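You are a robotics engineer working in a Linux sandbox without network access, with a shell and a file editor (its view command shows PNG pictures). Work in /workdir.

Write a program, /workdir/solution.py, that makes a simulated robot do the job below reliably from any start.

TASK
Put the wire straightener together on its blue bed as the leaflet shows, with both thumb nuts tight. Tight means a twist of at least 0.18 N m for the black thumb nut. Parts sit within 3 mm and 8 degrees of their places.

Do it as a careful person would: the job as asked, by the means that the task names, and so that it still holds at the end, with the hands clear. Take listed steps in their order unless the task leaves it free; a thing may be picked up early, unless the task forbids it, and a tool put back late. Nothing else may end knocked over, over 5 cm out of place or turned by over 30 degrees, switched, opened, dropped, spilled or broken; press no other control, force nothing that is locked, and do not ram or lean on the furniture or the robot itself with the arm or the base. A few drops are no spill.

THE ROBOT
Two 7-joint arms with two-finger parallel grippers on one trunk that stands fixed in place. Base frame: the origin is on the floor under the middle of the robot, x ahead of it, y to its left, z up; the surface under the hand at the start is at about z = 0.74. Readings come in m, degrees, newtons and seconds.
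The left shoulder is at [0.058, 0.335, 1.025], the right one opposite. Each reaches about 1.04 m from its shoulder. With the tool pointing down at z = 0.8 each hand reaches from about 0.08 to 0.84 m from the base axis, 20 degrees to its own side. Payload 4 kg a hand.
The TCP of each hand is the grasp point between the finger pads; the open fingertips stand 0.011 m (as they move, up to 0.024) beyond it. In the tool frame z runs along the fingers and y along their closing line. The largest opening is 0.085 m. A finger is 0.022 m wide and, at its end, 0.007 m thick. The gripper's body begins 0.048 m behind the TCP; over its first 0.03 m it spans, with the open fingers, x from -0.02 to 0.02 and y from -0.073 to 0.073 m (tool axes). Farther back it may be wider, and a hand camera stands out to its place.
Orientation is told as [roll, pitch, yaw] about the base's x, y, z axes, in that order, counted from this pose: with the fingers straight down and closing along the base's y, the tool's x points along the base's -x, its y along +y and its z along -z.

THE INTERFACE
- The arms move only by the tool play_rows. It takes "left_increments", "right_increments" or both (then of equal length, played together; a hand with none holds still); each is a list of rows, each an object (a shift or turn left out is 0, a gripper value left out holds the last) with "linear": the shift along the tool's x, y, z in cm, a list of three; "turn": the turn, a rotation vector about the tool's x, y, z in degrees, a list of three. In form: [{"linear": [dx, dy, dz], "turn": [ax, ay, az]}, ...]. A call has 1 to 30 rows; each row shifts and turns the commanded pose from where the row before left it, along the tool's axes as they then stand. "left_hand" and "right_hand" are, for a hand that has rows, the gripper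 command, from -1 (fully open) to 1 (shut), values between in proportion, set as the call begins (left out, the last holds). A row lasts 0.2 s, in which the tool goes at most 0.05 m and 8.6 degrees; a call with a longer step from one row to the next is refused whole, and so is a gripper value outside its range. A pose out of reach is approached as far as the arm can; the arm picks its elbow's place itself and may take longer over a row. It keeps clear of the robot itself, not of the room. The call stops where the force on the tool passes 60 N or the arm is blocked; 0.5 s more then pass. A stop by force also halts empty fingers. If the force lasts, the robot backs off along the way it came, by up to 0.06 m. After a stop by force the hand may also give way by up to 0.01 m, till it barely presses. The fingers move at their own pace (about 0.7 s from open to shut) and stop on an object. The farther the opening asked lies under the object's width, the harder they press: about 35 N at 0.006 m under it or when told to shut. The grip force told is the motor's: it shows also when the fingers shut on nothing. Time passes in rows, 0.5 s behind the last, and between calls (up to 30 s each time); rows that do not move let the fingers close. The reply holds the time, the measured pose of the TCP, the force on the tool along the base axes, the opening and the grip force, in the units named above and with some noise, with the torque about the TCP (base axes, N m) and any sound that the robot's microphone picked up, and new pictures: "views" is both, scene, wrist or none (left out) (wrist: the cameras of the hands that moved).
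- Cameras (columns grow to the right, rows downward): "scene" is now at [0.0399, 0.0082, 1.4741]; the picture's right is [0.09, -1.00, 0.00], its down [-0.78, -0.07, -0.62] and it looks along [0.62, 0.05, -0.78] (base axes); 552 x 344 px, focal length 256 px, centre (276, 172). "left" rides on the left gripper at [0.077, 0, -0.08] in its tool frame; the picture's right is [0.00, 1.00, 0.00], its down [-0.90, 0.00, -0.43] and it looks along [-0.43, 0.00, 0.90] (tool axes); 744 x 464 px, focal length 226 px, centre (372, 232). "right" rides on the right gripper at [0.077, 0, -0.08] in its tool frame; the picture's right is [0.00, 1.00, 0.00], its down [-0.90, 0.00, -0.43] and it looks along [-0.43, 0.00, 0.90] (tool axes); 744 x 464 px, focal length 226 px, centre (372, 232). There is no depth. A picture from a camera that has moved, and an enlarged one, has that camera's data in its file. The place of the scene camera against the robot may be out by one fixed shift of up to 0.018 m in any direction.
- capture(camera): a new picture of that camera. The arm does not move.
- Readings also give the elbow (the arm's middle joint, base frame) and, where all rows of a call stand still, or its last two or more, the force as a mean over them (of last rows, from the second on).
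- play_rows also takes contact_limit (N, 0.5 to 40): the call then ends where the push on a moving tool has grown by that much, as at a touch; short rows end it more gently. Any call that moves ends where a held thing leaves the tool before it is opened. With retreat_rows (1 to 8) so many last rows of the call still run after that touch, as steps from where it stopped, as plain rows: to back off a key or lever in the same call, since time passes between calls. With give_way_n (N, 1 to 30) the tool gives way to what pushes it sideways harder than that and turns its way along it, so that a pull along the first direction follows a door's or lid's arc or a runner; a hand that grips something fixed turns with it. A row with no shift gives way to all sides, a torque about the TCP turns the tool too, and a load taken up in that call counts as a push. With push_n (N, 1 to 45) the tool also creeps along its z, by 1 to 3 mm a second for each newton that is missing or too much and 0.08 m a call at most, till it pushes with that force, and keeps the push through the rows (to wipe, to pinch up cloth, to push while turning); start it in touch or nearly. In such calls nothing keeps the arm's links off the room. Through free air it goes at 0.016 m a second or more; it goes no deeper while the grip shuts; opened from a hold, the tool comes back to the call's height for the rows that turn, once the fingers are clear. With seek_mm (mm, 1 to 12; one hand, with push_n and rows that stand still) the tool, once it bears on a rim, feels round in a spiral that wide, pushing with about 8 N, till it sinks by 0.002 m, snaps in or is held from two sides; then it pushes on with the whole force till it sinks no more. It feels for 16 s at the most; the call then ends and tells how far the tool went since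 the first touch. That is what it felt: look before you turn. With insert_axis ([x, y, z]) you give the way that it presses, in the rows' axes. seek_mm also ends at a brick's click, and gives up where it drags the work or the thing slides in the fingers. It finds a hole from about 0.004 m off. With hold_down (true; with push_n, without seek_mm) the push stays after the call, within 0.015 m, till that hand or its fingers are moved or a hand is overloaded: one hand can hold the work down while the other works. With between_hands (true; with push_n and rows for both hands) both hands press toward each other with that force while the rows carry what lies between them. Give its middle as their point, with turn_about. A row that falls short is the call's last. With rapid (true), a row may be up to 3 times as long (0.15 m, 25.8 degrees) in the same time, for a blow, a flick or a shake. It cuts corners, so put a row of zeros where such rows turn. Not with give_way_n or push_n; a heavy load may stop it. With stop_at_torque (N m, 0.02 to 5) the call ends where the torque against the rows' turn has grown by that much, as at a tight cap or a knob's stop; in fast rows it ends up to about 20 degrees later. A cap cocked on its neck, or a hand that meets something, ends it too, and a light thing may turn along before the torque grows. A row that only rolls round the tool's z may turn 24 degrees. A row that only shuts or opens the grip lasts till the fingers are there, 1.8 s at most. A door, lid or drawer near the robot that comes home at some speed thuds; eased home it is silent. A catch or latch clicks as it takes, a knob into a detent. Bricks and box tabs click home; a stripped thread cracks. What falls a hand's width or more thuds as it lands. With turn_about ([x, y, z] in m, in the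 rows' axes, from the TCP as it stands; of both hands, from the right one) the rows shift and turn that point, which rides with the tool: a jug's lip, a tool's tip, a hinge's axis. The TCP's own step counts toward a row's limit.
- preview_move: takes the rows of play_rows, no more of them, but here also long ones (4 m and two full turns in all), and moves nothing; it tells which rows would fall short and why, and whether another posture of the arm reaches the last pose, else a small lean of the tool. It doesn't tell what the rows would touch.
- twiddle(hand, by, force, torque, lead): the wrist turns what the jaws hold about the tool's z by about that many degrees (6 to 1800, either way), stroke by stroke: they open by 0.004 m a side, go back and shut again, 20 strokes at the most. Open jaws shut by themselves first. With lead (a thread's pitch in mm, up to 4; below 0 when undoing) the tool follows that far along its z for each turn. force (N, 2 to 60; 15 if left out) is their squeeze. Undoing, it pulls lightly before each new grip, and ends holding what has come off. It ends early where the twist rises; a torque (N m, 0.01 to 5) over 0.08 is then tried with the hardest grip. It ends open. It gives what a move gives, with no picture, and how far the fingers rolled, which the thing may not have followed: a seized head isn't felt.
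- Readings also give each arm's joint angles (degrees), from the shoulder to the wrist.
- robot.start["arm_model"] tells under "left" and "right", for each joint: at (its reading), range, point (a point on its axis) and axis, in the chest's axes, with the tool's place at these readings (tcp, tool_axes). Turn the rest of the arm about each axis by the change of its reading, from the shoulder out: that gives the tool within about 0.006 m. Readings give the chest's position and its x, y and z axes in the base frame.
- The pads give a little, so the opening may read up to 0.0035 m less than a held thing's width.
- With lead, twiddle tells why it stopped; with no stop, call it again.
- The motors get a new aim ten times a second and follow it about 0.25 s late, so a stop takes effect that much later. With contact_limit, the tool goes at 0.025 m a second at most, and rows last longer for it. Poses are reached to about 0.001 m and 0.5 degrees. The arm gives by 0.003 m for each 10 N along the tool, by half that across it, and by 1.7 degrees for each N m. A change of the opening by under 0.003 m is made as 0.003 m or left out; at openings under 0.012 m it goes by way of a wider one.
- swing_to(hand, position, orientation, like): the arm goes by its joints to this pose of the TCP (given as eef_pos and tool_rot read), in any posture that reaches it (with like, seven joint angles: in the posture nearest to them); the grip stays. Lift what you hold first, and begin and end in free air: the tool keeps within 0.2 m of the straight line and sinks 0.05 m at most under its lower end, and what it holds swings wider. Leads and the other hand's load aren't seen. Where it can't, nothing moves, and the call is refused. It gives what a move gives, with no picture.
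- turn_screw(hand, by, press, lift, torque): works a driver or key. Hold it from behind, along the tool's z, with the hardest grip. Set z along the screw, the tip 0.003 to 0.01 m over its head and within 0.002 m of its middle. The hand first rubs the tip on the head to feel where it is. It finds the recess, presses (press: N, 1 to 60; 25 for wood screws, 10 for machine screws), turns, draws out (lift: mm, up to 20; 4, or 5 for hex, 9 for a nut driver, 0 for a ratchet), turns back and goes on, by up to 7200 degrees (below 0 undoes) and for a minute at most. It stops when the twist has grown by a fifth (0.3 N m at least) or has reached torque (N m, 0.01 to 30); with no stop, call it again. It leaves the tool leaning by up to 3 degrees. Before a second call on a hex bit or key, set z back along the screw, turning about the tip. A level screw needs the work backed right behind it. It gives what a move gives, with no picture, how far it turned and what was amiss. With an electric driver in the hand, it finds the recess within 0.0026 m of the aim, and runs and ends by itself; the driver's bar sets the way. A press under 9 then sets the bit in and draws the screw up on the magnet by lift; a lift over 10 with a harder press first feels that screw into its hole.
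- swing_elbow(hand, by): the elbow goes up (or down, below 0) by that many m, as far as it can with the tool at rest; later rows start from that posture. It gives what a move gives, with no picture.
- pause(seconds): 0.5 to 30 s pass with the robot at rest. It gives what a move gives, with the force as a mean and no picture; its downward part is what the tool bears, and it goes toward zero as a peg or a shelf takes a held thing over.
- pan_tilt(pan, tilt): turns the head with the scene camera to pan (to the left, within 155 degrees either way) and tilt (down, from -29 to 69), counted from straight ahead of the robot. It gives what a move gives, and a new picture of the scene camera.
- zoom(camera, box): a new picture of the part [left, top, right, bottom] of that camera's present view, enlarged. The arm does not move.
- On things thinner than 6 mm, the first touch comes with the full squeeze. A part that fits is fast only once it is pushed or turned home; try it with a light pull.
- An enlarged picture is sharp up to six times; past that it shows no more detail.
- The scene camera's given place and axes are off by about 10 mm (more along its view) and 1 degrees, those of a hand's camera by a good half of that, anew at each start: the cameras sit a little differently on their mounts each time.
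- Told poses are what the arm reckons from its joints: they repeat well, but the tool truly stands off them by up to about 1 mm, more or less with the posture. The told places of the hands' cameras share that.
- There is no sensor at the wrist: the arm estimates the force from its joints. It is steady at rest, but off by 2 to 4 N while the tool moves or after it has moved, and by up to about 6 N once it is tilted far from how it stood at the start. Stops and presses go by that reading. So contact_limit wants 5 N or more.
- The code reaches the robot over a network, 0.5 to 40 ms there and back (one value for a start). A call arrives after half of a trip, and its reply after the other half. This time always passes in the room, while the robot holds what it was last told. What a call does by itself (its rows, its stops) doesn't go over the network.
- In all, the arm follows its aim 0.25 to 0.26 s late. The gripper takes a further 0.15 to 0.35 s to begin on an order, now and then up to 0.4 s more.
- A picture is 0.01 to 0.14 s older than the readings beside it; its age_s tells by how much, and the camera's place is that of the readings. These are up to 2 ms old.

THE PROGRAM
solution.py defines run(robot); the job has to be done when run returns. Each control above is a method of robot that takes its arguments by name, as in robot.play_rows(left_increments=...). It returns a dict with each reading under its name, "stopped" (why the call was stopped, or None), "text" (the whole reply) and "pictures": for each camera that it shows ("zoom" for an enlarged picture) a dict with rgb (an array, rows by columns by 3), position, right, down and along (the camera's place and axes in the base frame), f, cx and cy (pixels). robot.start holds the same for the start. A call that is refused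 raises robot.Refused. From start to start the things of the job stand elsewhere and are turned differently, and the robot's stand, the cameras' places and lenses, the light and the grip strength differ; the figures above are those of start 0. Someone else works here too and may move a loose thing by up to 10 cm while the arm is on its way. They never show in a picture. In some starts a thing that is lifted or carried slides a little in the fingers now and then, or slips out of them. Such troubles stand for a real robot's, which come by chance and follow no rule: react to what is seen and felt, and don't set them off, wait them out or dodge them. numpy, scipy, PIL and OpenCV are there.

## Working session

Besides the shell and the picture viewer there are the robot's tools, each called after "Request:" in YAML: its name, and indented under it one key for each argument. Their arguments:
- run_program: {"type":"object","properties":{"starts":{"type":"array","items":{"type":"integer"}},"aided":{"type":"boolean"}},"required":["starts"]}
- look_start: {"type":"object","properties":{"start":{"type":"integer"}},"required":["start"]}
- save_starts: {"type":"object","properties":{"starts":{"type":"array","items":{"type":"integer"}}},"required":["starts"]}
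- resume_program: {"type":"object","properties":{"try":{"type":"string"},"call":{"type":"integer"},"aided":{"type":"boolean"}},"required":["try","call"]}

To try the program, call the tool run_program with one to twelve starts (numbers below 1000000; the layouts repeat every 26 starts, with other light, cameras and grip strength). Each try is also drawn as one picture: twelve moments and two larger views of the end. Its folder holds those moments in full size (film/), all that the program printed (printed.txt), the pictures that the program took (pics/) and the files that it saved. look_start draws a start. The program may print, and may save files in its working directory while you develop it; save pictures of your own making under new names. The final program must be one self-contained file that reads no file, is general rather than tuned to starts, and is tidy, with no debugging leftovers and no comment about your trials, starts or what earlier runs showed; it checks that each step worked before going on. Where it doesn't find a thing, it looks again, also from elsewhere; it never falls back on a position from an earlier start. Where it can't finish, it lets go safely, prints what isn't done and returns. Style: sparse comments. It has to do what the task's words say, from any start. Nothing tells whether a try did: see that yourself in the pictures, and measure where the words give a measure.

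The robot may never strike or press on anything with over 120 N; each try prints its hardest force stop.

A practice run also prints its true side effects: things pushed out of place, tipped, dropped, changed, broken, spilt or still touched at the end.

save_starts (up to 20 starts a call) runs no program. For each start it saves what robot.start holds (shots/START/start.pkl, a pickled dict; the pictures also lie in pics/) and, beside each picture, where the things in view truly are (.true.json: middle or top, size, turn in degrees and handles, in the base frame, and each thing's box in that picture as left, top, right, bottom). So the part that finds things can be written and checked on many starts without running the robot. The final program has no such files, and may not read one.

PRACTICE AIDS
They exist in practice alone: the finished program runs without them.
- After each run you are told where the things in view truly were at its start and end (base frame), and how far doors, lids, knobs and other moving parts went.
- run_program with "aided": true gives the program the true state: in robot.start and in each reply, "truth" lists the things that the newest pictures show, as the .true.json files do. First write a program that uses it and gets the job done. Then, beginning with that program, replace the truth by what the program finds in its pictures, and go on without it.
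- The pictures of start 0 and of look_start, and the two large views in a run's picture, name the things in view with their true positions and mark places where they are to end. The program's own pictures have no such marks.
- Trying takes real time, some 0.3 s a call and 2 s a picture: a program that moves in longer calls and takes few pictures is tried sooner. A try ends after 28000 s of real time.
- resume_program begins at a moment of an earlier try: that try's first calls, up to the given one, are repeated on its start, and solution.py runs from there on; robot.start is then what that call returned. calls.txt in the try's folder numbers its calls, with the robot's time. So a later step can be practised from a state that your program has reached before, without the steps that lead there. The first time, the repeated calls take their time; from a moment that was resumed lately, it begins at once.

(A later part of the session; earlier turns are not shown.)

```bash
cd /workdir && cat src/c_vision.py src/d_terrain.py
```

```text
# ---------------------------------------------------------------- pictures

def leading(scored, count):
    return sorted(scored, key=lambda entry: -entry[0])[:count]


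def best_of(scored):
    return max(scored, key=lambda entry: entry[0], default=(0.0, None))


def disc(radius):
    radius = max(int(round(radius)), 1)
    return cv2.getStructuringElement(cv2.MORPH_ELLIPSE if radius < 16 else cv2.MORPH_RECT, (2 * radius + 1,) * 2)


def widened(mask, radius):
    return cv2.dilate(mask.astype(np.uint8), disc(radius)) > 0


def opened(mask, radius):
    return cv2.morphologyEx(mask.astype(np.uint8), cv2.MORPH_OPEN, disc(radius)) > 0


def filled(mask):
    """A mask without its holes, but for those that make up a good part of the picture."""
    _, labels, stats, _ = cv2.connectedComponentsWithStats((~mask).astype(np.uint8), connectivity=4)
    return mask | (stats[:, cv2.CC_STAT_AREA] < 0.01 * mask.size)[labels]


class Shot:
    """A picture of a hand camera, with the place that it was taken from."""

    def __init__(self, picture, arm):
        u, _, v = np.linalg.svd(np.stack([picture[k] for k in ("right", "down", "along")], 1))
        self.arm, self.told = arm, pose(picture["position"], u @ v)
        self.f, self.principal = picture["f"], np.array([picture["cx"], picture["cy"]]) - 0.5
        self.rgb = np.asarray(picture["rgb"])
        self.size = np.array(self.rgb.shape[1::-1])
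        self.tone = cv2.GaussianBlur(np.log(self.rgb.astype(np.float32) + 16), (0, 0), 0.8)
        self.tool = self.told @ inv(arm.bracket)
        self.gripper = Thing("gripper", self.tool, gripper_shape(arm.opening))
        self.gripper.shape.boxes = self.gripper.shape.boxes[:-4]
        self.gripper.shape.pieces = self.gripper.shape.pieces[:-4]

    @property
    def camera(self):
        return self.told @ self.arm.mount

    @property
    def tint(self):
        """Warmth (red over blue), greenness and brightness; the first two hardly change in shadow."""
        red, green, blue = np.moveaxis(cv2.GaussianBlur(self.tone, (0, 0), 0.7), 2, 0)
        return np.dstack([red - blue, green - (red + blue) / 2, (red + green + blue) / 3])

    @property
    def eye(self):
        return self.camera[:3, 3]

    def project(self, points, camera=None):
        q = apply(inv(self.camera if camera is None else camera), points)
        return q[..., :2] / np.maximum(q[..., 2:], 1e-3) * self.f + self.principal

    def on_level(self, pixels, z):
        flat = (np.asarray(pixels, float) - self.principal) / self.f
        rays = np.concatenate([flat, np.ones_like(flat[..., :1])], -1) @ self.camera[:3, :3].T
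        return self.eye + rays * (z - self.eye[2]) / np.minimum(rays[..., 2:], -1e-3)

    def pixel_size(self, point):
        return max(apply(inv(self.camera), point)[2], 0.01) / self.f

    def ground_pixel(self, level):
        return self.pixel_size(self.on_level(self.size / 2, level))

    def frames(self, points, border=4):
        uv = self.project(points)
        return ((uv > border) & (uv < self.size - 1 - border)).all(-1)

    def silhouette(self, things):
        mask = np.zeros(self.size[::-1], np.uint8)
        for thing in things:
            for piece in thing.shape.pieces:
                uv = np.clip(self.project(apply(thing.at, piece)), -2e4, 2e4)
                cv2.fillConvexPoly(mask, cv2.convexHull(np.round(uv).astype(np.int32)), 1)
        return mask

    def outline(self, thing, others=()):
        """The thing's edge points (in its own frame) that are in sight, with their pixels and normals."""
        eye = apply(inv(thing.at), self.eye)
        local, tangents = thing.shape.edges(eye)
        points = apply(thing.at, local)
        seen = self.frames(points)
        seen[seen] = thing.shape.shows(local[seen], tangents[seen], eye)
        for other in (self.gripper, *others):
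            if other is not thing:
                seen[seen] = ~other.hides(points[seen], self.eye)
        uv = self.project(points[seen])
        along = unit(self.project(apply(thing.at, local[seen] + 1e-4 * tangents[seen])) - uv)
        return local[seen], uv, along[:, ::-1] * (1, -1)

    def edges_near(self, uv, normals, reach):
        """For each pixel the offset along its normal to the likeliest edge, and how distinct that is (0 to 1)."""
        steps = np.arange(-int(reach) - 3, int(reach) + 4)
        profile = 0
        for aside in range(-2, 3):
            grid = (uv + aside * normals[:, ::-1] * (1, -1))[:, None] + steps[:, None] * normals[:, None]
            profile = profile + cv2.remap(self.tone, grid.astype(np.float32), None, cv2.INTER_LINEAR,
                                          borderMode=cv2.BORDER_REPLICATE) / 5
        slope = np.linalg.norm(profile[:, 2:] - profile[:, :-2], axis=2) / 2
        before, here, after = slope[:, :-2], slope[:, 1:-1], slope[:, 2:]
        peak = (here >= before) & (here > after)
        merit = peak * here / (here + 0.04) * np.exp(-(steps[2:-2] / reach) ** 2)
        best = np.arange(len(uv)), merit.argmax(1)
        fine = 0.5 * (before - after)[best] / np.minimum((before - 2 * here + after)[best], -1e-6)
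        strength = (here * peak)[best] ** 2
        return steps[2:-2][best[1]] + fine * peak[best], strength / (strength + 0.025 ** 2)


def matches(thing, shot, others, reach):
    local, uv, normals = shot.outline(thing, others)
    if not len(local):
        return local, uv, normals, np.zeros(0), 1.0
    pixels = np.clip(reach / shot.pixel_size(thing.centre), 2, 30)
    offsets, weights = shot.edges_near(uv, normals, pixels)
    return local, uv + offsets[:, None] * normals, normals, weights, 0.3 * pixels


def edge_scores(thing, shot, others):
    local, targets, normals, weights, _ = matches(thing, shot, others, 0.5 * MM)
    miss = ((shot.project(apply(thing.at, local)) - targets) * normals).sum(1)
    return local, weights * np.exp(-(miss / max(0.45 * MM / shot.pixel_size(thing.centre), 1.3)) ** 2)


def agreement(thing, shots, others=()):
    """The share of the thing's edges in sight that the pictures show where they should be."""
    scores = np.concatenate([edge_scores(thing, shot, others)[1] for shot in shots])
    return scores.sum() / (len(scores) + 3)


def refine(thing, shots, slack, others=(), reaches=(2, 1.2, 0.7, 0.4), axes=np.eye(3)):
    """Pulls a thing's pose onto the edges in the pictures.

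    slack holds how far it may be from its present pose: three shifts (mm) and three turns (degrees) on the axes.
    """
    start, first = thing.centre, thing.at[:3, :3]
    frame = np.kron(np.eye(2), axes)
    stiffness = frame @ np.diag((np.array(slack) * np.repeat([MM, DEG], 3)) ** -2.0) @ frame.T
    for reach in reaches:
        found = [matches(thing, shot, others, reach * MM) for shot in shots]
        for _ in range(3):
            normal = stiffness.copy()
            gradient = stiffness @ np.r_[thing.centre - start, rotvec(thing.at[:3, :3] @ first.T)]
            for shot, (local, targets, normals, weights, spread) in zip(shots, found):
                points, camera = apply(thing.at, local), shot.camera
                q = apply(inv(camera), points)
                miss = ((shot.project(points) - targets) * normals).sum(1)
                pull = np.c_[normals, -(normals * q[:, :2]).sum(1) / q[:, 2]] * shot.f / q[:, 2:] @ camera[:3, :3].T
                rows = np.c_[pull, np.cross(points - thing.centre, pull)]
                trust = 0.25 * weights / (spread ** 2 + miss ** 2)
                normal += rows.T @ (trust[:, None] * rows)
                gradient += rows.T @ (trust * miss)
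            step = -np.linalg.solve(normal, gradient)
            thing.at = shifted(about(thing.at, thing.centre, rot(step[3:])), step[:3])
    return agreement(thing, shots, others)


class EdgeMap:
    """A coarse map of a picture's edges by direction, to try many poses of a thing quickly."""

    def __init__(self, shot, near, grain, search):
        self.shot = shot
        self.scale = min(1.0, shot.pixel_size(near) / grain)
        self.search = int(np.ceil(search / shot.pixel_size(near) * self.scale))
        small = cv2.resize(shot.tone, None, fx=self.scale, fy=self.scale, interpolation=cv2.INTER_AREA)
        gx, gy = cv2.Sobel(small, -1, 1, 0) / 8, cv2.Sobel(small, -1, 0, 1) / 8
        whole = (gx ** 2 + gy ** 2).sum(2) + 1e-9
        maps = []
        for a in np.arange(8) * np.pi / 8:
            power = ((gx * np.cos(a) + gy * np.sin(a)) ** 2).sum(2)
            maps.append(cv2.GaussianBlur((power / whole) ** 3 * power / (power + 0.05 ** 2), (0, 0), 0.7))
        self.maps = np.pad(np.array(maps, np.float32), ((0, 0), *[(self.search + 1,) * 2] * 2))

    def slide(self, thing, others=()):
        """Shifts a thing on its level to where its edges fit best, and tells how well."""
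        _, uv, normals = self.shot.outline(thing, others)
        bins = np.round(np.arctan2(normals[:, 1], normals[:, 0]) * 8 / np.pi).astype(int) % 8
        corner = np.round((uv + 0.5) * self.scale + 0.5).astype(int)
        side = 2 * self.search + 1
        windows = np.lib.stride_tricks.sliding_window_view(self.maps, (side, side), (1, 2))
        total = windows[bins, corner[:, 1], corner[:, 0]].sum(0) / (len(uv) + 3)
        row, column = np.unravel_index(total.argmax(), total.shape)
        centre = thing.centre
        pixel = self.shot.project(centre) + (np.array([column, row]) - self.search) / self.scale
        thing.at = shifted(thing.at, self.shot.on_level(pixel, centre[2]) - centre)
        return total.max()


def calibrate(arm, sightings, bed):
    """Finds how the camera sits on the hand, and where the bed is, from shots with their matches on the bed."""
    slack = np.r_[[8 * MM] * 3, [0.8 * DEG] * 3, [20 * MM] * 3, [5 * DEG] * 3,
                  ([0.25 * MM] * 3 + [0.04 * DEG] * 3) * len(sightings)]

    def unpack(x):
        v = (x * slack).reshape(-1, 6)
        return pose(v[0, :3], rot(v[0, 3:])), nudged(bed, v[1]), v[2:]

    def misses(x, robust):
        mount, at, errors = unpack(x)
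        out = [x, at[:2, 2] / (0.15 * DEG)]
        for error, (shot, (local, targets, normals, weights, spread)) in zip(errors, sightings):
            seen = shot.project(apply(at, local), nudged(shot.told @ mount, error))
            miss = ((seen - targets) * normals).sum(1) / spread
            out.append(0.5 * weights * (np.sign(miss) * np.sqrt(np.log1p(miss ** 2)) if robust else miss))
        return np.concatenate(out)

    x = np.zeros(len(slack))
    for robust in (False, True):
        x = least_squares(misses, x, args=(robust,), max_nfev=15).x
    arm.mount, bed, _ = unpack(x)
    return bed


def lock_bed(shot, guess):
    """Fits the bed to one picture from a rough pose; gives how well it agrees, and the bed."""
    centre = guess[:3, 3]
    edges, tries = EdgeMap(shot, centre, 1.6 * MM, 30 * MM), []
    for turn, closer in itertools.product((-2, 0, 2), np.linspace(-0.09, 0.09, 9)):
        bed = Thing("bed", shifted(about(guess, centre, rot(EZ * turn * DEG)), (shot.eye - centre) * closer))
        edges.slide(bed)
        tries.append((edges.slide(bed), bed))
    reaches = (4, 3, 2, 1.5, 1, 0.7, 0.4)
    return best_of((refine(bed, [shot], (9, 9, 9, 2, 2, 2), (), reaches), bed) for _, bed in leading(tries, 3))


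def sight_bed(shot, level):
    """Looks for the bed in the largest blue patch."""
    blue = opened(shot.tint[..., 0] < -0.15, 1).astype(np.uint8)
    contour = max(cv2.findContours(blue, cv2.RETR_EXTERNAL, cv2.CHAIN_APPROX_NONE)[0], key=cv2.contourArea, default=None)
    if contour is None or cv2.contourArea(contour) < 3000:
        return 0.0, None
    centre, size, turn = cv2.minAreaRect(shot.on_level(contour[:, 0], level)[:, :2].astype(np.float32))
    yaws = (turn + 90 * (size[0] > size[1]) + np.array([0, 180])) * DEG
    return best_of(lock_bed(shot, pose((*centre, level), rot(EZ * yaw))) for yaw in yaws)


# ---------------------------------------------------------------- terrain

MAP_CORNER, MAP_SIZE = np.array([0.0, -0.9]), np.array([1250, 1800])


def cells(points):
    return np.clip((points[..., :2] - MAP_CORNER) / MM + 0.5, 0, MAP_SIZE - 1).astype(np.int32)


class Terrain:
    """How high everything stands, in cells of a millimetre."""

    def __init__(self, ground, things=()):
        layer = np.zeros_like(ground)
        pieces = [apply(thing.at, piece) for thing in things for piece in thing.shape.pieces]
        for corners in sorted(pieces, key=lambda c: c[:, 2].max()):
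            cv2.fillConvexPoly(layer, cv2.convexHull(cells(corners)[:, ::-1].copy()), corners[:, 2].max())
        self.layers = {0: np.maximum(layer, ground)}

    def height(self, points, margin=0):
        if margin not in self.layers:
            self.layers[margin] = (cv2.dilate if margin > 0 else cv2.erode)(self.layers[0], disc(abs(margin)))
        index = cells(points)
        return self.layers[margin][index[..., 0], index[..., 1]]

    def sunk(self, poses, points, margin=0):
        """For each pose, how far the points that it carries lie under the terrain, widened by a margin (mm)."""
        depths = [np.zeros(0)]
        for first in range(0, len(poses), 500):
            some = poses[first:first + 500]
            world = points @ some[:, :3, :3].transpose(0, 2, 1) + some[:, None, :3, 3]
            depths.append((self.height(world, margin) - world[..., 2]).max(1))
        return np.concatenate(depths)


def map_ground(shots, board):
    """The table's heights. Large patches that aren't wood, such as the leaflet or a cloth, rise as steep mounds."""
    table = board.hull[:, 2].min()
    x, y = np.meshgrid(*(MAP_CORNER[k] + np.arange(0, MAP_SIZE[k], 2) * MM for k in (0, 1)), indexing="ij")
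    grid = np.dstack([x, y, np.full_like(x, table)])
    beside = (np.abs(apply(inv(board.at), grid)[..., :2]) - BOARD_SIZE[:2] * MM / 2).max(2)
    views, odd, pale = np.zeros((3, *x.shape))
    for shot in shots:
        uv = shot.project(grid).astype(np.float32)
        clear = ~widened(shot.silhouette([shot.gripper]), 8) & ~widened(shot.silhouette([board]), 1)
        seen = (cv2.remap(clear.astype(np.uint8), uv, None, cv2.INTER_NEAREST) > 0) & (beside < 0.3)
        tint = cv2.remap(shot.tint, uv, None, cv2.INTER_LINEAR)
        if (seen & (beside < 0.05)).sum() > 300:
            tint -= np.median(tint[seen & (beside < 0.05)], 0)
            weight = seen / ((grid - shot.eye) ** 2).sum(2) ** 2
            views += weight
            odd += weight * (((tint[..., :2] / (0.13, 0.09)) ** 2).sum(2) > 1)
            pale += weight * ((tint[..., 0] < -0.13) & (tint[..., 2] > -0.3))
    patches = opened(filled(~opened(odd <= 0.5 * views, 1)), 9)
    heights = np.minimum(cv2.distanceTransform(patches.astype(np.uint8), cv2.DIST_L2, 5) * 4 * MM, 0.05)
    card = np.zeros(x.shape, np.uint8)
    _, labels = cv2.connectedComponents(opened(patches, 20).astype(np.uint8))
    for label in range(1, labels.max() + 1):
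        if (pale > 0.5 * views)[labels == label].mean() > 0.3:
            cv2.fillConvexPoly(card, cv2.convexHull(cv2.findNonZero((labels == label).astype(np.uint8))), 1)
    heights = np.maximum(heights, np.minimum(cv2.distanceTransform(card, cv2.DIST_L2, 5) * 5 * MM, 0.3))
    return cv2.resize(heights, tuple(MAP_SIZE[::-1])) + np.float32(table)
```

```bash
cd /workdir && cat src/e_arm.py src/f_find.py
```

```text
# ---------------------------------------------------------------- arms

DOWN = np.diag([-1.0, 1.0, -1.0])
UPPER_ARM, FOREARM, HAND = 0.4208, 0.3143, 0.3094
FULL_OPENING = 85.2


def aimed(direction, spin):
    """The tool's axes when it points in a direction, spun about the vertical before it leans."""
    return align(-EZ, direction) @ rot(EZ * spin) @ DOWN


def spin_of(tool):
    flat = align(-EZ, tool[:3, 2]).T @ tool[:3, :3] @ DOWN
    return np.arctan2(flat[1, 0], flat[0, 0])


def glide(start, goal, step, laps=0):
    """Poses, one for each row, from start to goal; laps adds whole turns to the spin."""
    spin = wrap(spin_of(goal) - spin_of(start)) + 2 * np.pi * laps
    lean = rotvec(align(start[:3, 2], goal[:3, 2]))
    way = goal[:3, 3] - start[:3, 3]
    count = int(max(np.linalg.norm(way) / step, (abs(spin) + 1.1 * np.linalg.norm(lean)) / (8.2 * DEG))) + 1
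    return [pose(start[:3, 3] + t * way, aimed(rot(lean * t) @ start[:3, 2], spin_of(start) + t * spin))
            for t in np.arange(1, count + 1) / count]


@functools.cache
def attitudes():
    """A spread of tool poses that point more or less down."""
    directions = [-EZ] + [rot(EZ * heading * DEG) @ rot(EY * lean * DEG) @ -EZ
                          for lean in (12, 24, 36) for heading in range(0, 360, 30)]
    return np.array([pose(rotation=aimed(d, spin * DEG)) for d in directions for spin in range(0, 360, 20)])


def as_rows(start, poses):
    steps = [inv(a) @ b for a, b in zip([start] + poses, poses)]
    return [{"linear": (s[:3, 3] * 100).tolist(), "turn": (rotvec(s) / DEG).tolist()} for s in steps]


class Arm:
    def __init__(self, robot, name, readings):
        self.robot, self.name, self.readings = robot, name, readings
        self.side = 1 if name == "left" else -1
        model, picture = robot.start["arm_model"][name], robot.start["pictures"][name]
        self.shoulder = np.array(readings["chest position"]) + np.r_[model["point"][0][:2], model["point"][1][2]]
        tool_axes, points, axes = (np.array(model[k]) for k in ("tool_axes", "point", "axis"))
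        self.roll_sense = np.sign(axes[6] @ tool_axes[2])
        hinge = tool_axes @ np.cross(points[5] - points[3], tool_axes[2])
        self.roll_zero = model["at"][6] * DEG + self.roll_sense * np.arctan2(hinge[1], hinge[0])
        self.mount, self.bracket = np.eye(4), np.eye(4)
        self.bracket = inv(self.tool) @ Shot(picture, self).told
        self.native = picture["f"], np.array([picture["cx"], picture["cy"]]), np.array(picture["rgb"].shape[1::-1])
        self.aim = self.tool  # the commanded pose, from which rows count
        self.home, self.usual_swivel = self.read("joint angles"), (self.swivel + 20 * DEG) / 2

    def read(self, what):
        return self.readings[f"{self.name}_{what}"]

    @property
    def tool(self):
        return pose(self.read("eef_pos"), Rotation.from_euler("xyz", self.read("tool_rot"), True).as_matrix() @ DOWN)

    @property
    def opening(self):
        return self.read("gripper_width") / MM

    @property
    def roll(self):
        return self.read("joint angles")[6] * DEG

    @property
    def swivel(self):
        """How far the elbow is swung outward from its highest place."""
        line = unit(apply(self.tool, -HAND * EZ) - self.shoulder)
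        out, elbow = unit(np.cross(EZ, line)), self.read("elbow") - self.shoulder
        return np.arctan2(self.side * elbow @ out, elbow @ np.cross(line, out))

    @property
    def tangled(self):
        """Whether the elbow has strayed or the wrist has flipped."""
        return abs(self.swivel - self.usual_swivel) > 50 * DEG or self.read("joint angles")[5] * self.home[5] < 0

    @property
    def camera(self):
        """The camera's pose in the tool frame."""
        return self.bracket @ self.mount

    def posture(self, tools):
        """For tool poses: the reach to spare, the bend of the wrist and the angle of the last joint."""
        z = tools[:, :3, 2]
        span = tools[:, :3, 3] - HAND * z - self.shoulder
        length, line = np.linalg.norm(span, axis=1, keepdims=True), unit(span)
        out = unit(np.cross(EZ, line))
        bulge = np.cos(self.usual_swivel) * np.cross(line, out) + np.sin(self.usual_swivel) * self.side * out
        along = (length ** 2 + UPPER_ARM ** 2 - FOREARM ** 2) / (2 * length)
        forearm = unit(span - along * line - np.sqrt(np.maximum(UPPER_ARM ** 2 - along ** 2, 0)) * bulge)
        hinge = np.einsum("nij,ni->nj", tools[:, :3, :3], np.cross(forearm, z))
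        roll = wrap(self.roll_zero - self.roll_sense * np.arctan2(hinge[:, 1], hinge[:, 0]))
        return UPPER_ARM + FOREARM - length[:, 0], np.arccos(np.clip((forearm * z).sum(1), -1, 1)), roll

    def strain(self, tools):
        """A cost for each tool pose that grows toward the arm's limits and is infinite past them."""
        spare, bend, roll = self.posture(tools)
        cost = (np.maximum(0.035 - spare, 0) / 0.02) ** 2 + (np.maximum(np.abs(roll) / DEG - 115, 0) / 30) ** 2
        cost += (np.maximum(35 - bend / DEG, 0) / 15) ** 2 + (np.maximum(bend / DEG - 95, 0) / 12) ** 2
        across = -self.side * (tools[:, 1, 3] - HAND * tools[:, 1, 2])
        cost += (np.maximum(across - 0.1, 0) / 0.1) ** 2
        beyond = (spare < 0.006) | (spare > 0.36) | (bend > 112 * DEG) | (np.abs(roll) > 152 * DEG) | (across > 0.25)
        return np.where(beyond, np.inf, cost)

    def is_at(self, goal, tolerance=2 * MM):
        return np.linalg.norm((self.tool - goal)[:3, 3]) < tolerance and turn_between(self.tool, goal) < 10 * tolerance

    def call(self, control, **arguments):
        reply = getattr(self.robot, control)(**arguments)
        self.readings.update(reply)
        if reply["stopped"] or control != "play_rows" or "push_n" in arguments:
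            self.aim = self.tool
        return reply

    def play(self, rows, **options):
        return self.call("play_rows", **{f"{self.name}_increments": rows}, **options)["stopped"]

    def follow(self, poses, **options):
        """Plays the poses as rows; tells whether the tool got to the last."""
        for first in range(0, len(poses), 30):
            some = poses[first:first + 30]
            if self.play(as_rows(self.aim, some), **options) or not self.is_at(some[-1]) and self.play([{}] * 3):
                return False
            if not self.is_at(some[-1]):
                self.aim = some[-1] if "contact_limit" in options else self.tool
                return False
            self.aim = nudged(some[-1], 0.25 * np.r_[(self.tool - some[-1])[:3, 3], rotvec(self.tool @ inv(some[-1]))])
        return True

    def move(self, goal, step=0.02, **options):
        return self.follow(glide(self.aim, goal, step), **options)

    def route(self, goal, terrain, load=None):
        """Poses that take the hand, and the points of its load, to the goal just clear of the terrain."""
        def widest_roll(poses):
            roll = np.unwrap(self.posture(np.array(poses))[2])
            return np.abs(roll - roll[0] + self.roll).max()

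        start, step = self.aim, 0.04 if load is None else 0.02
        poses = np.array(min(([start] + glide(start, goal, step, laps) for laps in (-1, 0, 1)), key=widest_roll))
        points = np.vstack(gripper_skin(round(self.opening)) + (() if load is None else (load,)))
        for _ in range(3):
            short = np.maximum(0.012 - self.posture(poses)[0], 0)[:, None]
            poses[:, :3, 3] -= 1.1 * short * unit((poses[:, :3, 3] - self.shoulder) * (1, 1, 0))
            lowest = poses[:, 2, 3] + terrain.sunk(poses, points, 12) + (0.015 if load is None else 0.006)
            lowest = np.max([np.pad(lowest, 1, "edge")[k:k + len(poses)] for k in range(3)], 0)
            apart = np.abs(np.subtract.outer(*[np.arange(len(poses))] * 2))
            poses[:, 2, 3] = np.maximum(poses[:, 2, 3], (lowest - 0.5 * step * apart).max(1))
        poses = [start, *poses, goal]
        return [p for a, b in zip(poses, poses[1:]) if np.abs(a - b).max() > 1e-6 for p in glide(a, b, 1.15 * step)]

    def vantage(self, target, distance, terrain, wish):
        """The best tool pose from which the camera sees the target, with its cost; wish rates poses and sight lines."""
        tools = attitudes().copy()
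        rays = tools[:, :3, :3] @ self.camera[:3, :3] @ unit(np.array([0, -0.1, 1]))
        tools[:, :3, 3] = target - distance * rays - tools[:, :3, :3] @ self.camera[:3, 3]
        line = target - rays[:, None] * np.linspace(0.012, distance, 60)[:, None]
        cost = self.strain(tools) + wish(tools, rays) + 0.3 * turn_between(tools, self.tool)
        cost += 3 * (terrain.height(line, 3) > line[..., 2]).any(1)
        cost[terrain.sunk(tools, np.vstack(gripper_skin(round(self.opening)))[::3], 12) > -0.025] = np.inf
        return cost.min(), tools[cost.argmin()]

    def grip(self, opening):
        self.play([{}], **{f"{self.name}_hand": float(np.clip(1 - 2 * opening / FULL_OPENING, -1, 1))})

    def holds(self, width):
        return max(width - 3.8, 3) < self.opening < width + 3

    def snap(self, points=None):
        """A picture of the hand's camera, enlarged to show the points."""
        if points is None:
            reply = self.robot.capture(camera=self.name)
        else:
            f, principal, size = self.native
            q = apply(inv(self.tool @ self.camera), points)
            uv = np.clip(q[:, :2] / np.maximum(q[:, 2:], 0.01) * f + principal, 0, size)
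            half = size / 2 * np.clip(((uv.max(0) - uv.min(0)) / size).max(), 1 / 6, 1)
            middle = np.clip((uv.max(0) + uv.min(0)) / 2, half, size - half)
            reply = self.robot.zoom(camera=self.name, box=[int(round(v)) for v in (*(middle - half), *(middle + half))])
        self.readings.update(reply)
        return Shot(reply["pictures"][self.name if points is None else "zoom"], self)


# ---------------------------------------------------------------- finding the parts

TABLE = 0.74
TALLEST_PART = 0.03
COUNTS = {"block": 2, "bar": 1, "spacer": 3, "roller": 5, "guide": 2, "plate": 1, "nut": 2}
HUES = {"block": "grey", "roller": "grey", "guide": "grey", "nut": "grey", "spacer": "brass", "plate": "yellow", "bar": "red"}
# The directions that can point up when a part lies flat.
UPS = {"block": (EZ, EX, -EX, EY, -EY), "bar": (EZ, EX, EY), "guide": (EZ, -EZ, EX, EY), "plate": (EZ,),
       "spacer": (EZ, EX), "roller": (EZ, EX), "nut": (EZ, -EZ, EX)}
TWINS = {"block": (EZ, 5), "guide": (EY, 15), "nut": (EY, 9.8)}


@functools.lru_cache(6)
def colours(shot, board, bed):
    """Which pixels differ from the table, board or bed behind them, and each pixel's tint against the board's."""
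    free, on_board, on_bed = (shot.silhouette([thing]) > 0 for thing in (shot.gripper, board, bed))
    free, pixel, tint = ~free, shot.ground_pixel(board.at[2, 3]), shot.tint
    foreign, wood = free & ~(widened(on_bed, 2) & widened(~on_bed, 2)), np.array([0.45, 0, 4.7])
    for region, tolerance, usual in ((on_bed, (0.33, 0.12), (-0.85, 0, 0)),
                                     (~on_board, (0.09, 0.06), (-0.14, 0.05, 0.42)),
                                     (on_board & ~on_bed, (0.13, 0.07), (0, 0, 0))):
        if (region & free).sum() < 50:
            continue
        middle = np.median(tint[region & free][::5], 0)
        if (region & free).mean() > 0.15 or region is on_bed:
            wood = middle - usual
        small = cv2.resize((tint - middle) * (region & free)[..., None], tuple(shot.size // 6), interpolation=cv2.INTER_AREA)
        drift = cv2.medianBlur(np.clip(small * 100 + 128, 0, 255).astype(np.uint8), min(int(0.01 / pixel), 60) * 2 + 1)
        off = tint - middle - (cv2.resize(drift, tuple(shot.size)) - np.float32(128)) / 100
        odd = ((off[..., :2] / tolerance) ** 2).sum(2) + (off[..., 2] / np.where(off[..., 2] > 0, 0.45, 0.9)) ** 2 > 1
        foreign &= odd | ~widened(region, 2 * MM / pixel)
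    return foreign, tint - np.float32(wood)


def hues(tint):
    warm, green, _ = np.moveaxis(tint, -1, 0)
    return {"red": green < -0.2, "grey": (warm < -0.08) & (np.abs(green) < 0.2),
            "brass": (warm > 0.15) & (green > 0.08) & (green <= 0.32), "yellow": (warm > 0.15) & (green > 0.32)}


def looks_like(kind, tint):
    hue, bright = hues(tint), tint[..., 2]
    golden = hue["brass"] | hue["yellow"]
    return {"bar": hue["red"], "spacer": golden, "plate": golden, "guide": hue["grey"] & (bright > 0.1),
            "nut": hue["grey"] & (bright < 0.25) | golden}.get(kind, hue["grey"])


@functools.cache
def orientations(kind, tumbled):
    """Distinct rotations of a part: flat on any of its faces, or else at any slant."""
    gap = 3 * MM / SHAPES[kind].radius
    if tumbled and kind != "plate":
        pool, gap = Rotation.random(9000, random_state=1).as_matrix(), max(1.3 * gap, 14 * DEG)
    else:
        pool = np.array([rot(EZ * yaw * DEG) @ align(up, EZ) for up in UPS[kind] for yaw in range(360)])
    return distinct(kind, pool, gap)


def distinct(kind, pool, gap):
    kept = []
    while len(pool):
        kept.append(pool[0])
        same = (pool[0] @ symmetries(kind)[:, :3, :3]).reshape(-1, 9)
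        pool = pool[(pool.reshape(-1, 9) @ same.T).max(1) < 1 + 2 * np.cos(gap)]
    return kept


def twin(thing):
    """The part the other way round, where little but its pin, hole or boss tells the two apart."""
    axis, pivot = TWINS[thing.kind]
    other = copy.copy(thing)
    other.at = thing.at @ about(pose(), EZ * pivot * MM, rot(axis * np.pi))
    return other


def telling_score(thing, rival, shots, others):
    """How well the pictures show those edges of a thing that its rival lacks."""
    scores = [np.zeros(0)]
    for shot in shots:
        local, score = edge_scores(thing, shot, others)
        apart = shot.project(apply(thing.at, local))[:, None] - shot.outline(rival, others)[1]
        scores.append(score[np.linalg.norm(apart, axis=2).min(1, initial=1e3) * shot.pixel_size(thing.centre) > MM])
    scores = np.concatenate(scores)
    return scores.sum() / (len(scores) + 4)


def evidence(thing, shots, others):
    """How much the pictures speak for a part being this way round (-1 to 1)."""
    if thing.kind not in TWINS:
        return 1.0
    return telling_score(thing, twin(thing), shots, others) - telling_score(twin(thing), thing, shots, others)


def weigh_twin(thing, shots, others):
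    """Adds to the evidence for which way round a part is, and turns it round if that says so."""
    thing.certainty += evidence(thing, shots, others)
    if thing.kind in TWINS and thing.certainty + 0.025 * (thing.at[2, 2] - twin(thing).at[2, 2]) < 0:
        thing.at, thing.certainty = twin(thing).at, -thing.certainty


def levelled(thing):
    """Spins a round part's frame so that its y axis is level."""
    if thing.kind in ROUND and abs(thing.at[2, 2]) < 0.999:
        thing.at = thing.at @ pose(rotation=rot(EZ * np.arctan2(thing.at[2, 1], thing.at[2, 0])))
    return thing


def rests_along(thing, shot, footing):
    """The places on the line of sight where a thing would rest on something."""
    shifts = np.arange(-30, 30, 0.25) * MM
    poses = np.array([shifted(thing.at, shift * unit(thing.centre - shot.eye)) for shift in shifts])
    depths = footing.sunk(poses, thing.shape.points, -2)
    level = np.flatnonzero((depths[:-1] <= 0) & (depths[1:] > 0) & (np.diff(depths) < MM))
    return poses[level if len(level) else [np.abs(depths).argmin()]]


class Bench:
    """All that is known of the table and the things on it."""

    def __init__(self):
        self.ground = np.full(MAP_SIZE, TABLE + 0.09, np.float32)
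        self.bed = self.board = None
        self.loose, self.seats = [], {}

    @property
    def fitted(self):
        return list(self.seats.values())

    @property
    def things(self):
        return [thing for thing in (self.board, self.bed, *self.loose, *self.fitted) if thing]

    def missing(self, kind):
        return COUNTS[kind] - sum(thing.kind == kind for thing in self.things)

    def lacking(self):
        return [kind for kind in COUNTS if self.missing(kind) > 0]

    def terrain(self, without=None):
        return Terrain(self.ground, [thing for thing in self.things if thing is not without])

    def skyline(self):
        """The terrain to travel over, which allows for a part standing anywhere and for a missing one on the bed."""
        floor = self.board.at[2, 3] + TALLEST_PART if self.board else 0
        heap = [Thing("heap", shifted(self.bed.at, 0.055 * EZ))] if self.bed and self.lacking() else []
        return Terrain(np.maximum(self.ground, np.float32(floor)), self.things + heap)

    def footing(self):
        """What a loose part can lie on."""
        plates = [thing for thing in self.loose if thing.kind == "plate"]
        return Terrain(np.full_like(self.ground, self.board.hull[:, 2].min()), [self.board, self.bed, *self.fitted, *plates])

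    def over_bed(self, point, margin=0.005):
        return (np.abs(apply(inv(self.bed.at), point)[:2]) < BED_SIZE[:2] * MM / 2 + margin).all()

    def astray(self, spot):
        return self.board.shape.distance(apply(inv(self.board.at), [spot]))[0]

    def colours(self, shot):
        return colours(shot, self.board, self.bed)

    def unexplained(self, shot):
        """The pixels that no known thing accounts for. On a known thing, those in the hue of a missing part."""
        left, tint = self.colours(shot)
        hue, known = hues(tint), [Thing("pins", self.bed.at), *self.loose, *self.fitted]
        wanted = {HUES[kind] for kind in self.lacking()}
        for own in hue:
            covered = shot.silhouette(thing for thing in known if HUES.get(thing.kind, "grey") == own)
            covered = widened(covered, 2.5 * MM / shot.ground_pixel(self.board.at[2, 3]))
            left = left & (~covered | np.any([hue[other] for other in wanted - {own}], 0))
        return left

    def spots(self, shot):
        """The middles and radii of the patches that nothing accounts for, the likeliest parts first."""
        level, table = self.board.at[2, 3], self.ground.min()
        pixel, footing = shot.ground_pixel(level), self.footing()
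        behind = shot.on_level(np.dstack(np.indices(shot.size[::-1])[::-1]), table)
        mound = (Terrain(self.ground).height(behind) > table + MM) & (shot.silhouette([self.board]) == 0)
        mask = opened(self.unexplained(shot) & ~mound, 2.5 * MM / pixel)
        _, _, stats, middles = cv2.connectedComponentsWithStats(mask.astype(np.uint8))
        found = []
        for (_, _, width, height, area), middle in zip(stats[1:], middles[1:]):
            line = np.linspace(shot.on_level(middle, level + 0.07), shot.on_level(middle, table), 60)
            spot = line[np.argmax(line[:, 2] < footing.height(line, -7) + 8 * MM)]
            astray = self.astray(spot)
            area, radius = area * (pixel / MM) ** 2, max(width, height) * pixel / 2
            if area > 50 and radius < 0.13 and astray < 0.25:
                found.append((min(area / 250, 1) - max(astray, 0.03) / 0.1, spot, radius))
        return [entry[1:] for entry in leading(found, 20)]

    def clashes(self, thing):
        """Whether a pose would put a part inside something else."""
        points = apply(thing.at, thing.shape.points)
        return any(other.shape.distance(apply(inv(other.at), points)).min() < -3 * MM
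                   or other.kind == thing.kind and np.linalg.norm(other.centre - thing.centre) < 5 * MM
                   for other in self.things)

    def merit(self, thing, shots):
        """How well a pose explains the pictures: edges in place, the right colour within, and none of it around."""
        shares = []
        for shot in shots:
            pixel, (foreign, tint) = shot.pixel_size(thing.centre), self.colours(shot)
            right, novel = looks_like(thing.kind, tint) & foreign, self.unexplained(shot)
            body, hidden = shot.silhouette([thing]) > 0, shot.silhouette([shot.gripper]) > 0
            rim = widened(body, 5 * MM / pixel) & ~widened(body, 1.5 * MM / pixel) & ~hidden
            inside, fresh, outside = (mask[area].sum() / (area.sum() + 1) for mask, area in (
                (right, body & ~hidden), (right & novel, body & ~hidden), (right & novel, rim)))
            framed = np.clip(2 * shot.frames(apply(thing.at, thing.shape.points)).mean() - 0.5, 0, 1)
            shares.append(framed * np.sqrt(inside) * min(0.6 + 2 * fresh, 1) * (1 - outside))
        return agreement(thing, shots, self.things) * np.mean(shares)

    def fits(self, kind, shots, spot, tumbled):
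        """The best poses of a kind of part near a spot in the first picture."""
        long = kind == "plate"
        edges, tries = EdgeMap(shots[0], spot, 0.9 * MM, (30 if long else 12) * MM), []
        for rotation in orientations(kind, tumbled):
            thing = Thing(kind, pose(spot - rotation @ SHAPES[kind].middle, rotation))
            tries.append((edges.slide(thing), thing))
        footing, others, tilt = self.footing(), self.things, 12 if tumbled else 0.1
        for _, rough in leading(tries, 24 if tumbled and not long else 6):
            refine(rough, shots[:1], (8, 8, 12, tilt, tilt, 12), others, (5, 4, 3, 2) if long else (2, 1.5, 1))
            for at in [rough.at] if long else rests_along(rough, shots[0], footing):
                thing = Thing(kind, at, tumbled=tumbled)
                slack = (4, 4, 4 if tumbled or long else 0.1, tilt, tilt, 8)
                yield refine(thing, shots, slack, others, (2.5, 1.5, 1, 0.7, 0.4)), thing

    def recognise(self, shots, spot, kinds, tumbled=False):
        """The part that best explains a spot in the pictures, with its merit."""
        first = shots[0]
        close = first.silhouette([Thing("roller", pose(spot - SHAPES["roller"].middle))]) > 0
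        tints = self.colours(first)[1][close & self.unexplained(first)]
        kinds = [kind for kind in kinds if looks_like(kind, tints).sum() > 0.25 * len(tints) + 20]
        found = [fit for kind in kinds for fit in self.fits(kind, shots, spot, tumbled)]
        possible = [thing for _, thing in leading(found, 30) if not self.clashes(thing)]
        merit, thing = best_of((self.merit(thing, shots), thing) for thing in possible[:10])
        if thing:
            weigh_twin(thing, shots, self.things)
        return merit, thing and levelled(thing)

    def refit(self, thing, shot):
        """Corrects a loose part's pose from a close picture; tells whether the part is there."""
        self.loose.remove(thing)
        EdgeMap(shot, thing.centre, 0.7 * MM, 6 * MM).slide(thing, self.things)
        slack = (2, 2, 1.5, 4, 4, 4) if thing.tumbled else (3, 3, 2 if thing.kind == "plate" else 0.1, 0.1, 0.1, 6)
        refine(thing, [shot], slack, self.things)
        weigh_twin(thing, [shot], self.things)
        merit = self.merit(thing, [shot])
        log("refit", thing.kind, round(merit, 2), round(thing.certainty, 2))
        if merit > 0.3:
            self.loose.append(levelled(thing))
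        return merit > 0.3

    def forget_absent(self, shot):
        foreign, hidden = self.colours(shot)[0], widened(shot.silhouette([shot.gripper]), 5)
        for thing in list(self.loose):
            body = shot.silhouette([thing]) > 0
            in_view = shot.frames(thing.hull).all() and angle(thing.centre - shot.eye, -EZ) < 45 * DEG
            if in_view and not hidden[body].any() and foreign[body].mean() < 0.2:
                self.loose.remove(thing)

    def accounts_for(self, spot):
        return any(thing.shape.distance(apply(inv(thing.at), [spot]))[0] < 5 * MM for thing in self.loose + self.fitted)

    def free_spots(self, kind):
        """Level places with room round them, in front of the bed where both hands reach."""
        heights, spots = self.terrain().layers[0][::4, ::4], []
        step = cv2.morphologyEx(heights, cv2.MORPH_GRADIENT, disc(1)) > MM
        space = cv2.distanceTransform((~step).astype(np.uint8), cv2.DIST_L2, 5) * 4 * MM - SHAPES[kind].radius
        grid = np.dstack([*(MAP_CORNER[:, None, None] + np.indices(heights.shape) * 4 * MM), heights])
        score = np.minimum(space, 0.05) / 0.02 - (np.linalg.norm(grid[..., :2] - (0.46, 0), axis=2) / 0.12) ** 2
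        score[(space < 0.015) | (heights > self.board.at[2, 3] + MM) | (grid[..., 0] < 0.34)] = -np.inf
        for _ in range(3):
            spots.append(grid.reshape(-1, 3)[score.argmax()])
            score[np.linalg.norm(grid - spots[-1], axis=2) < 0.12] = -np.inf
        return spots
```

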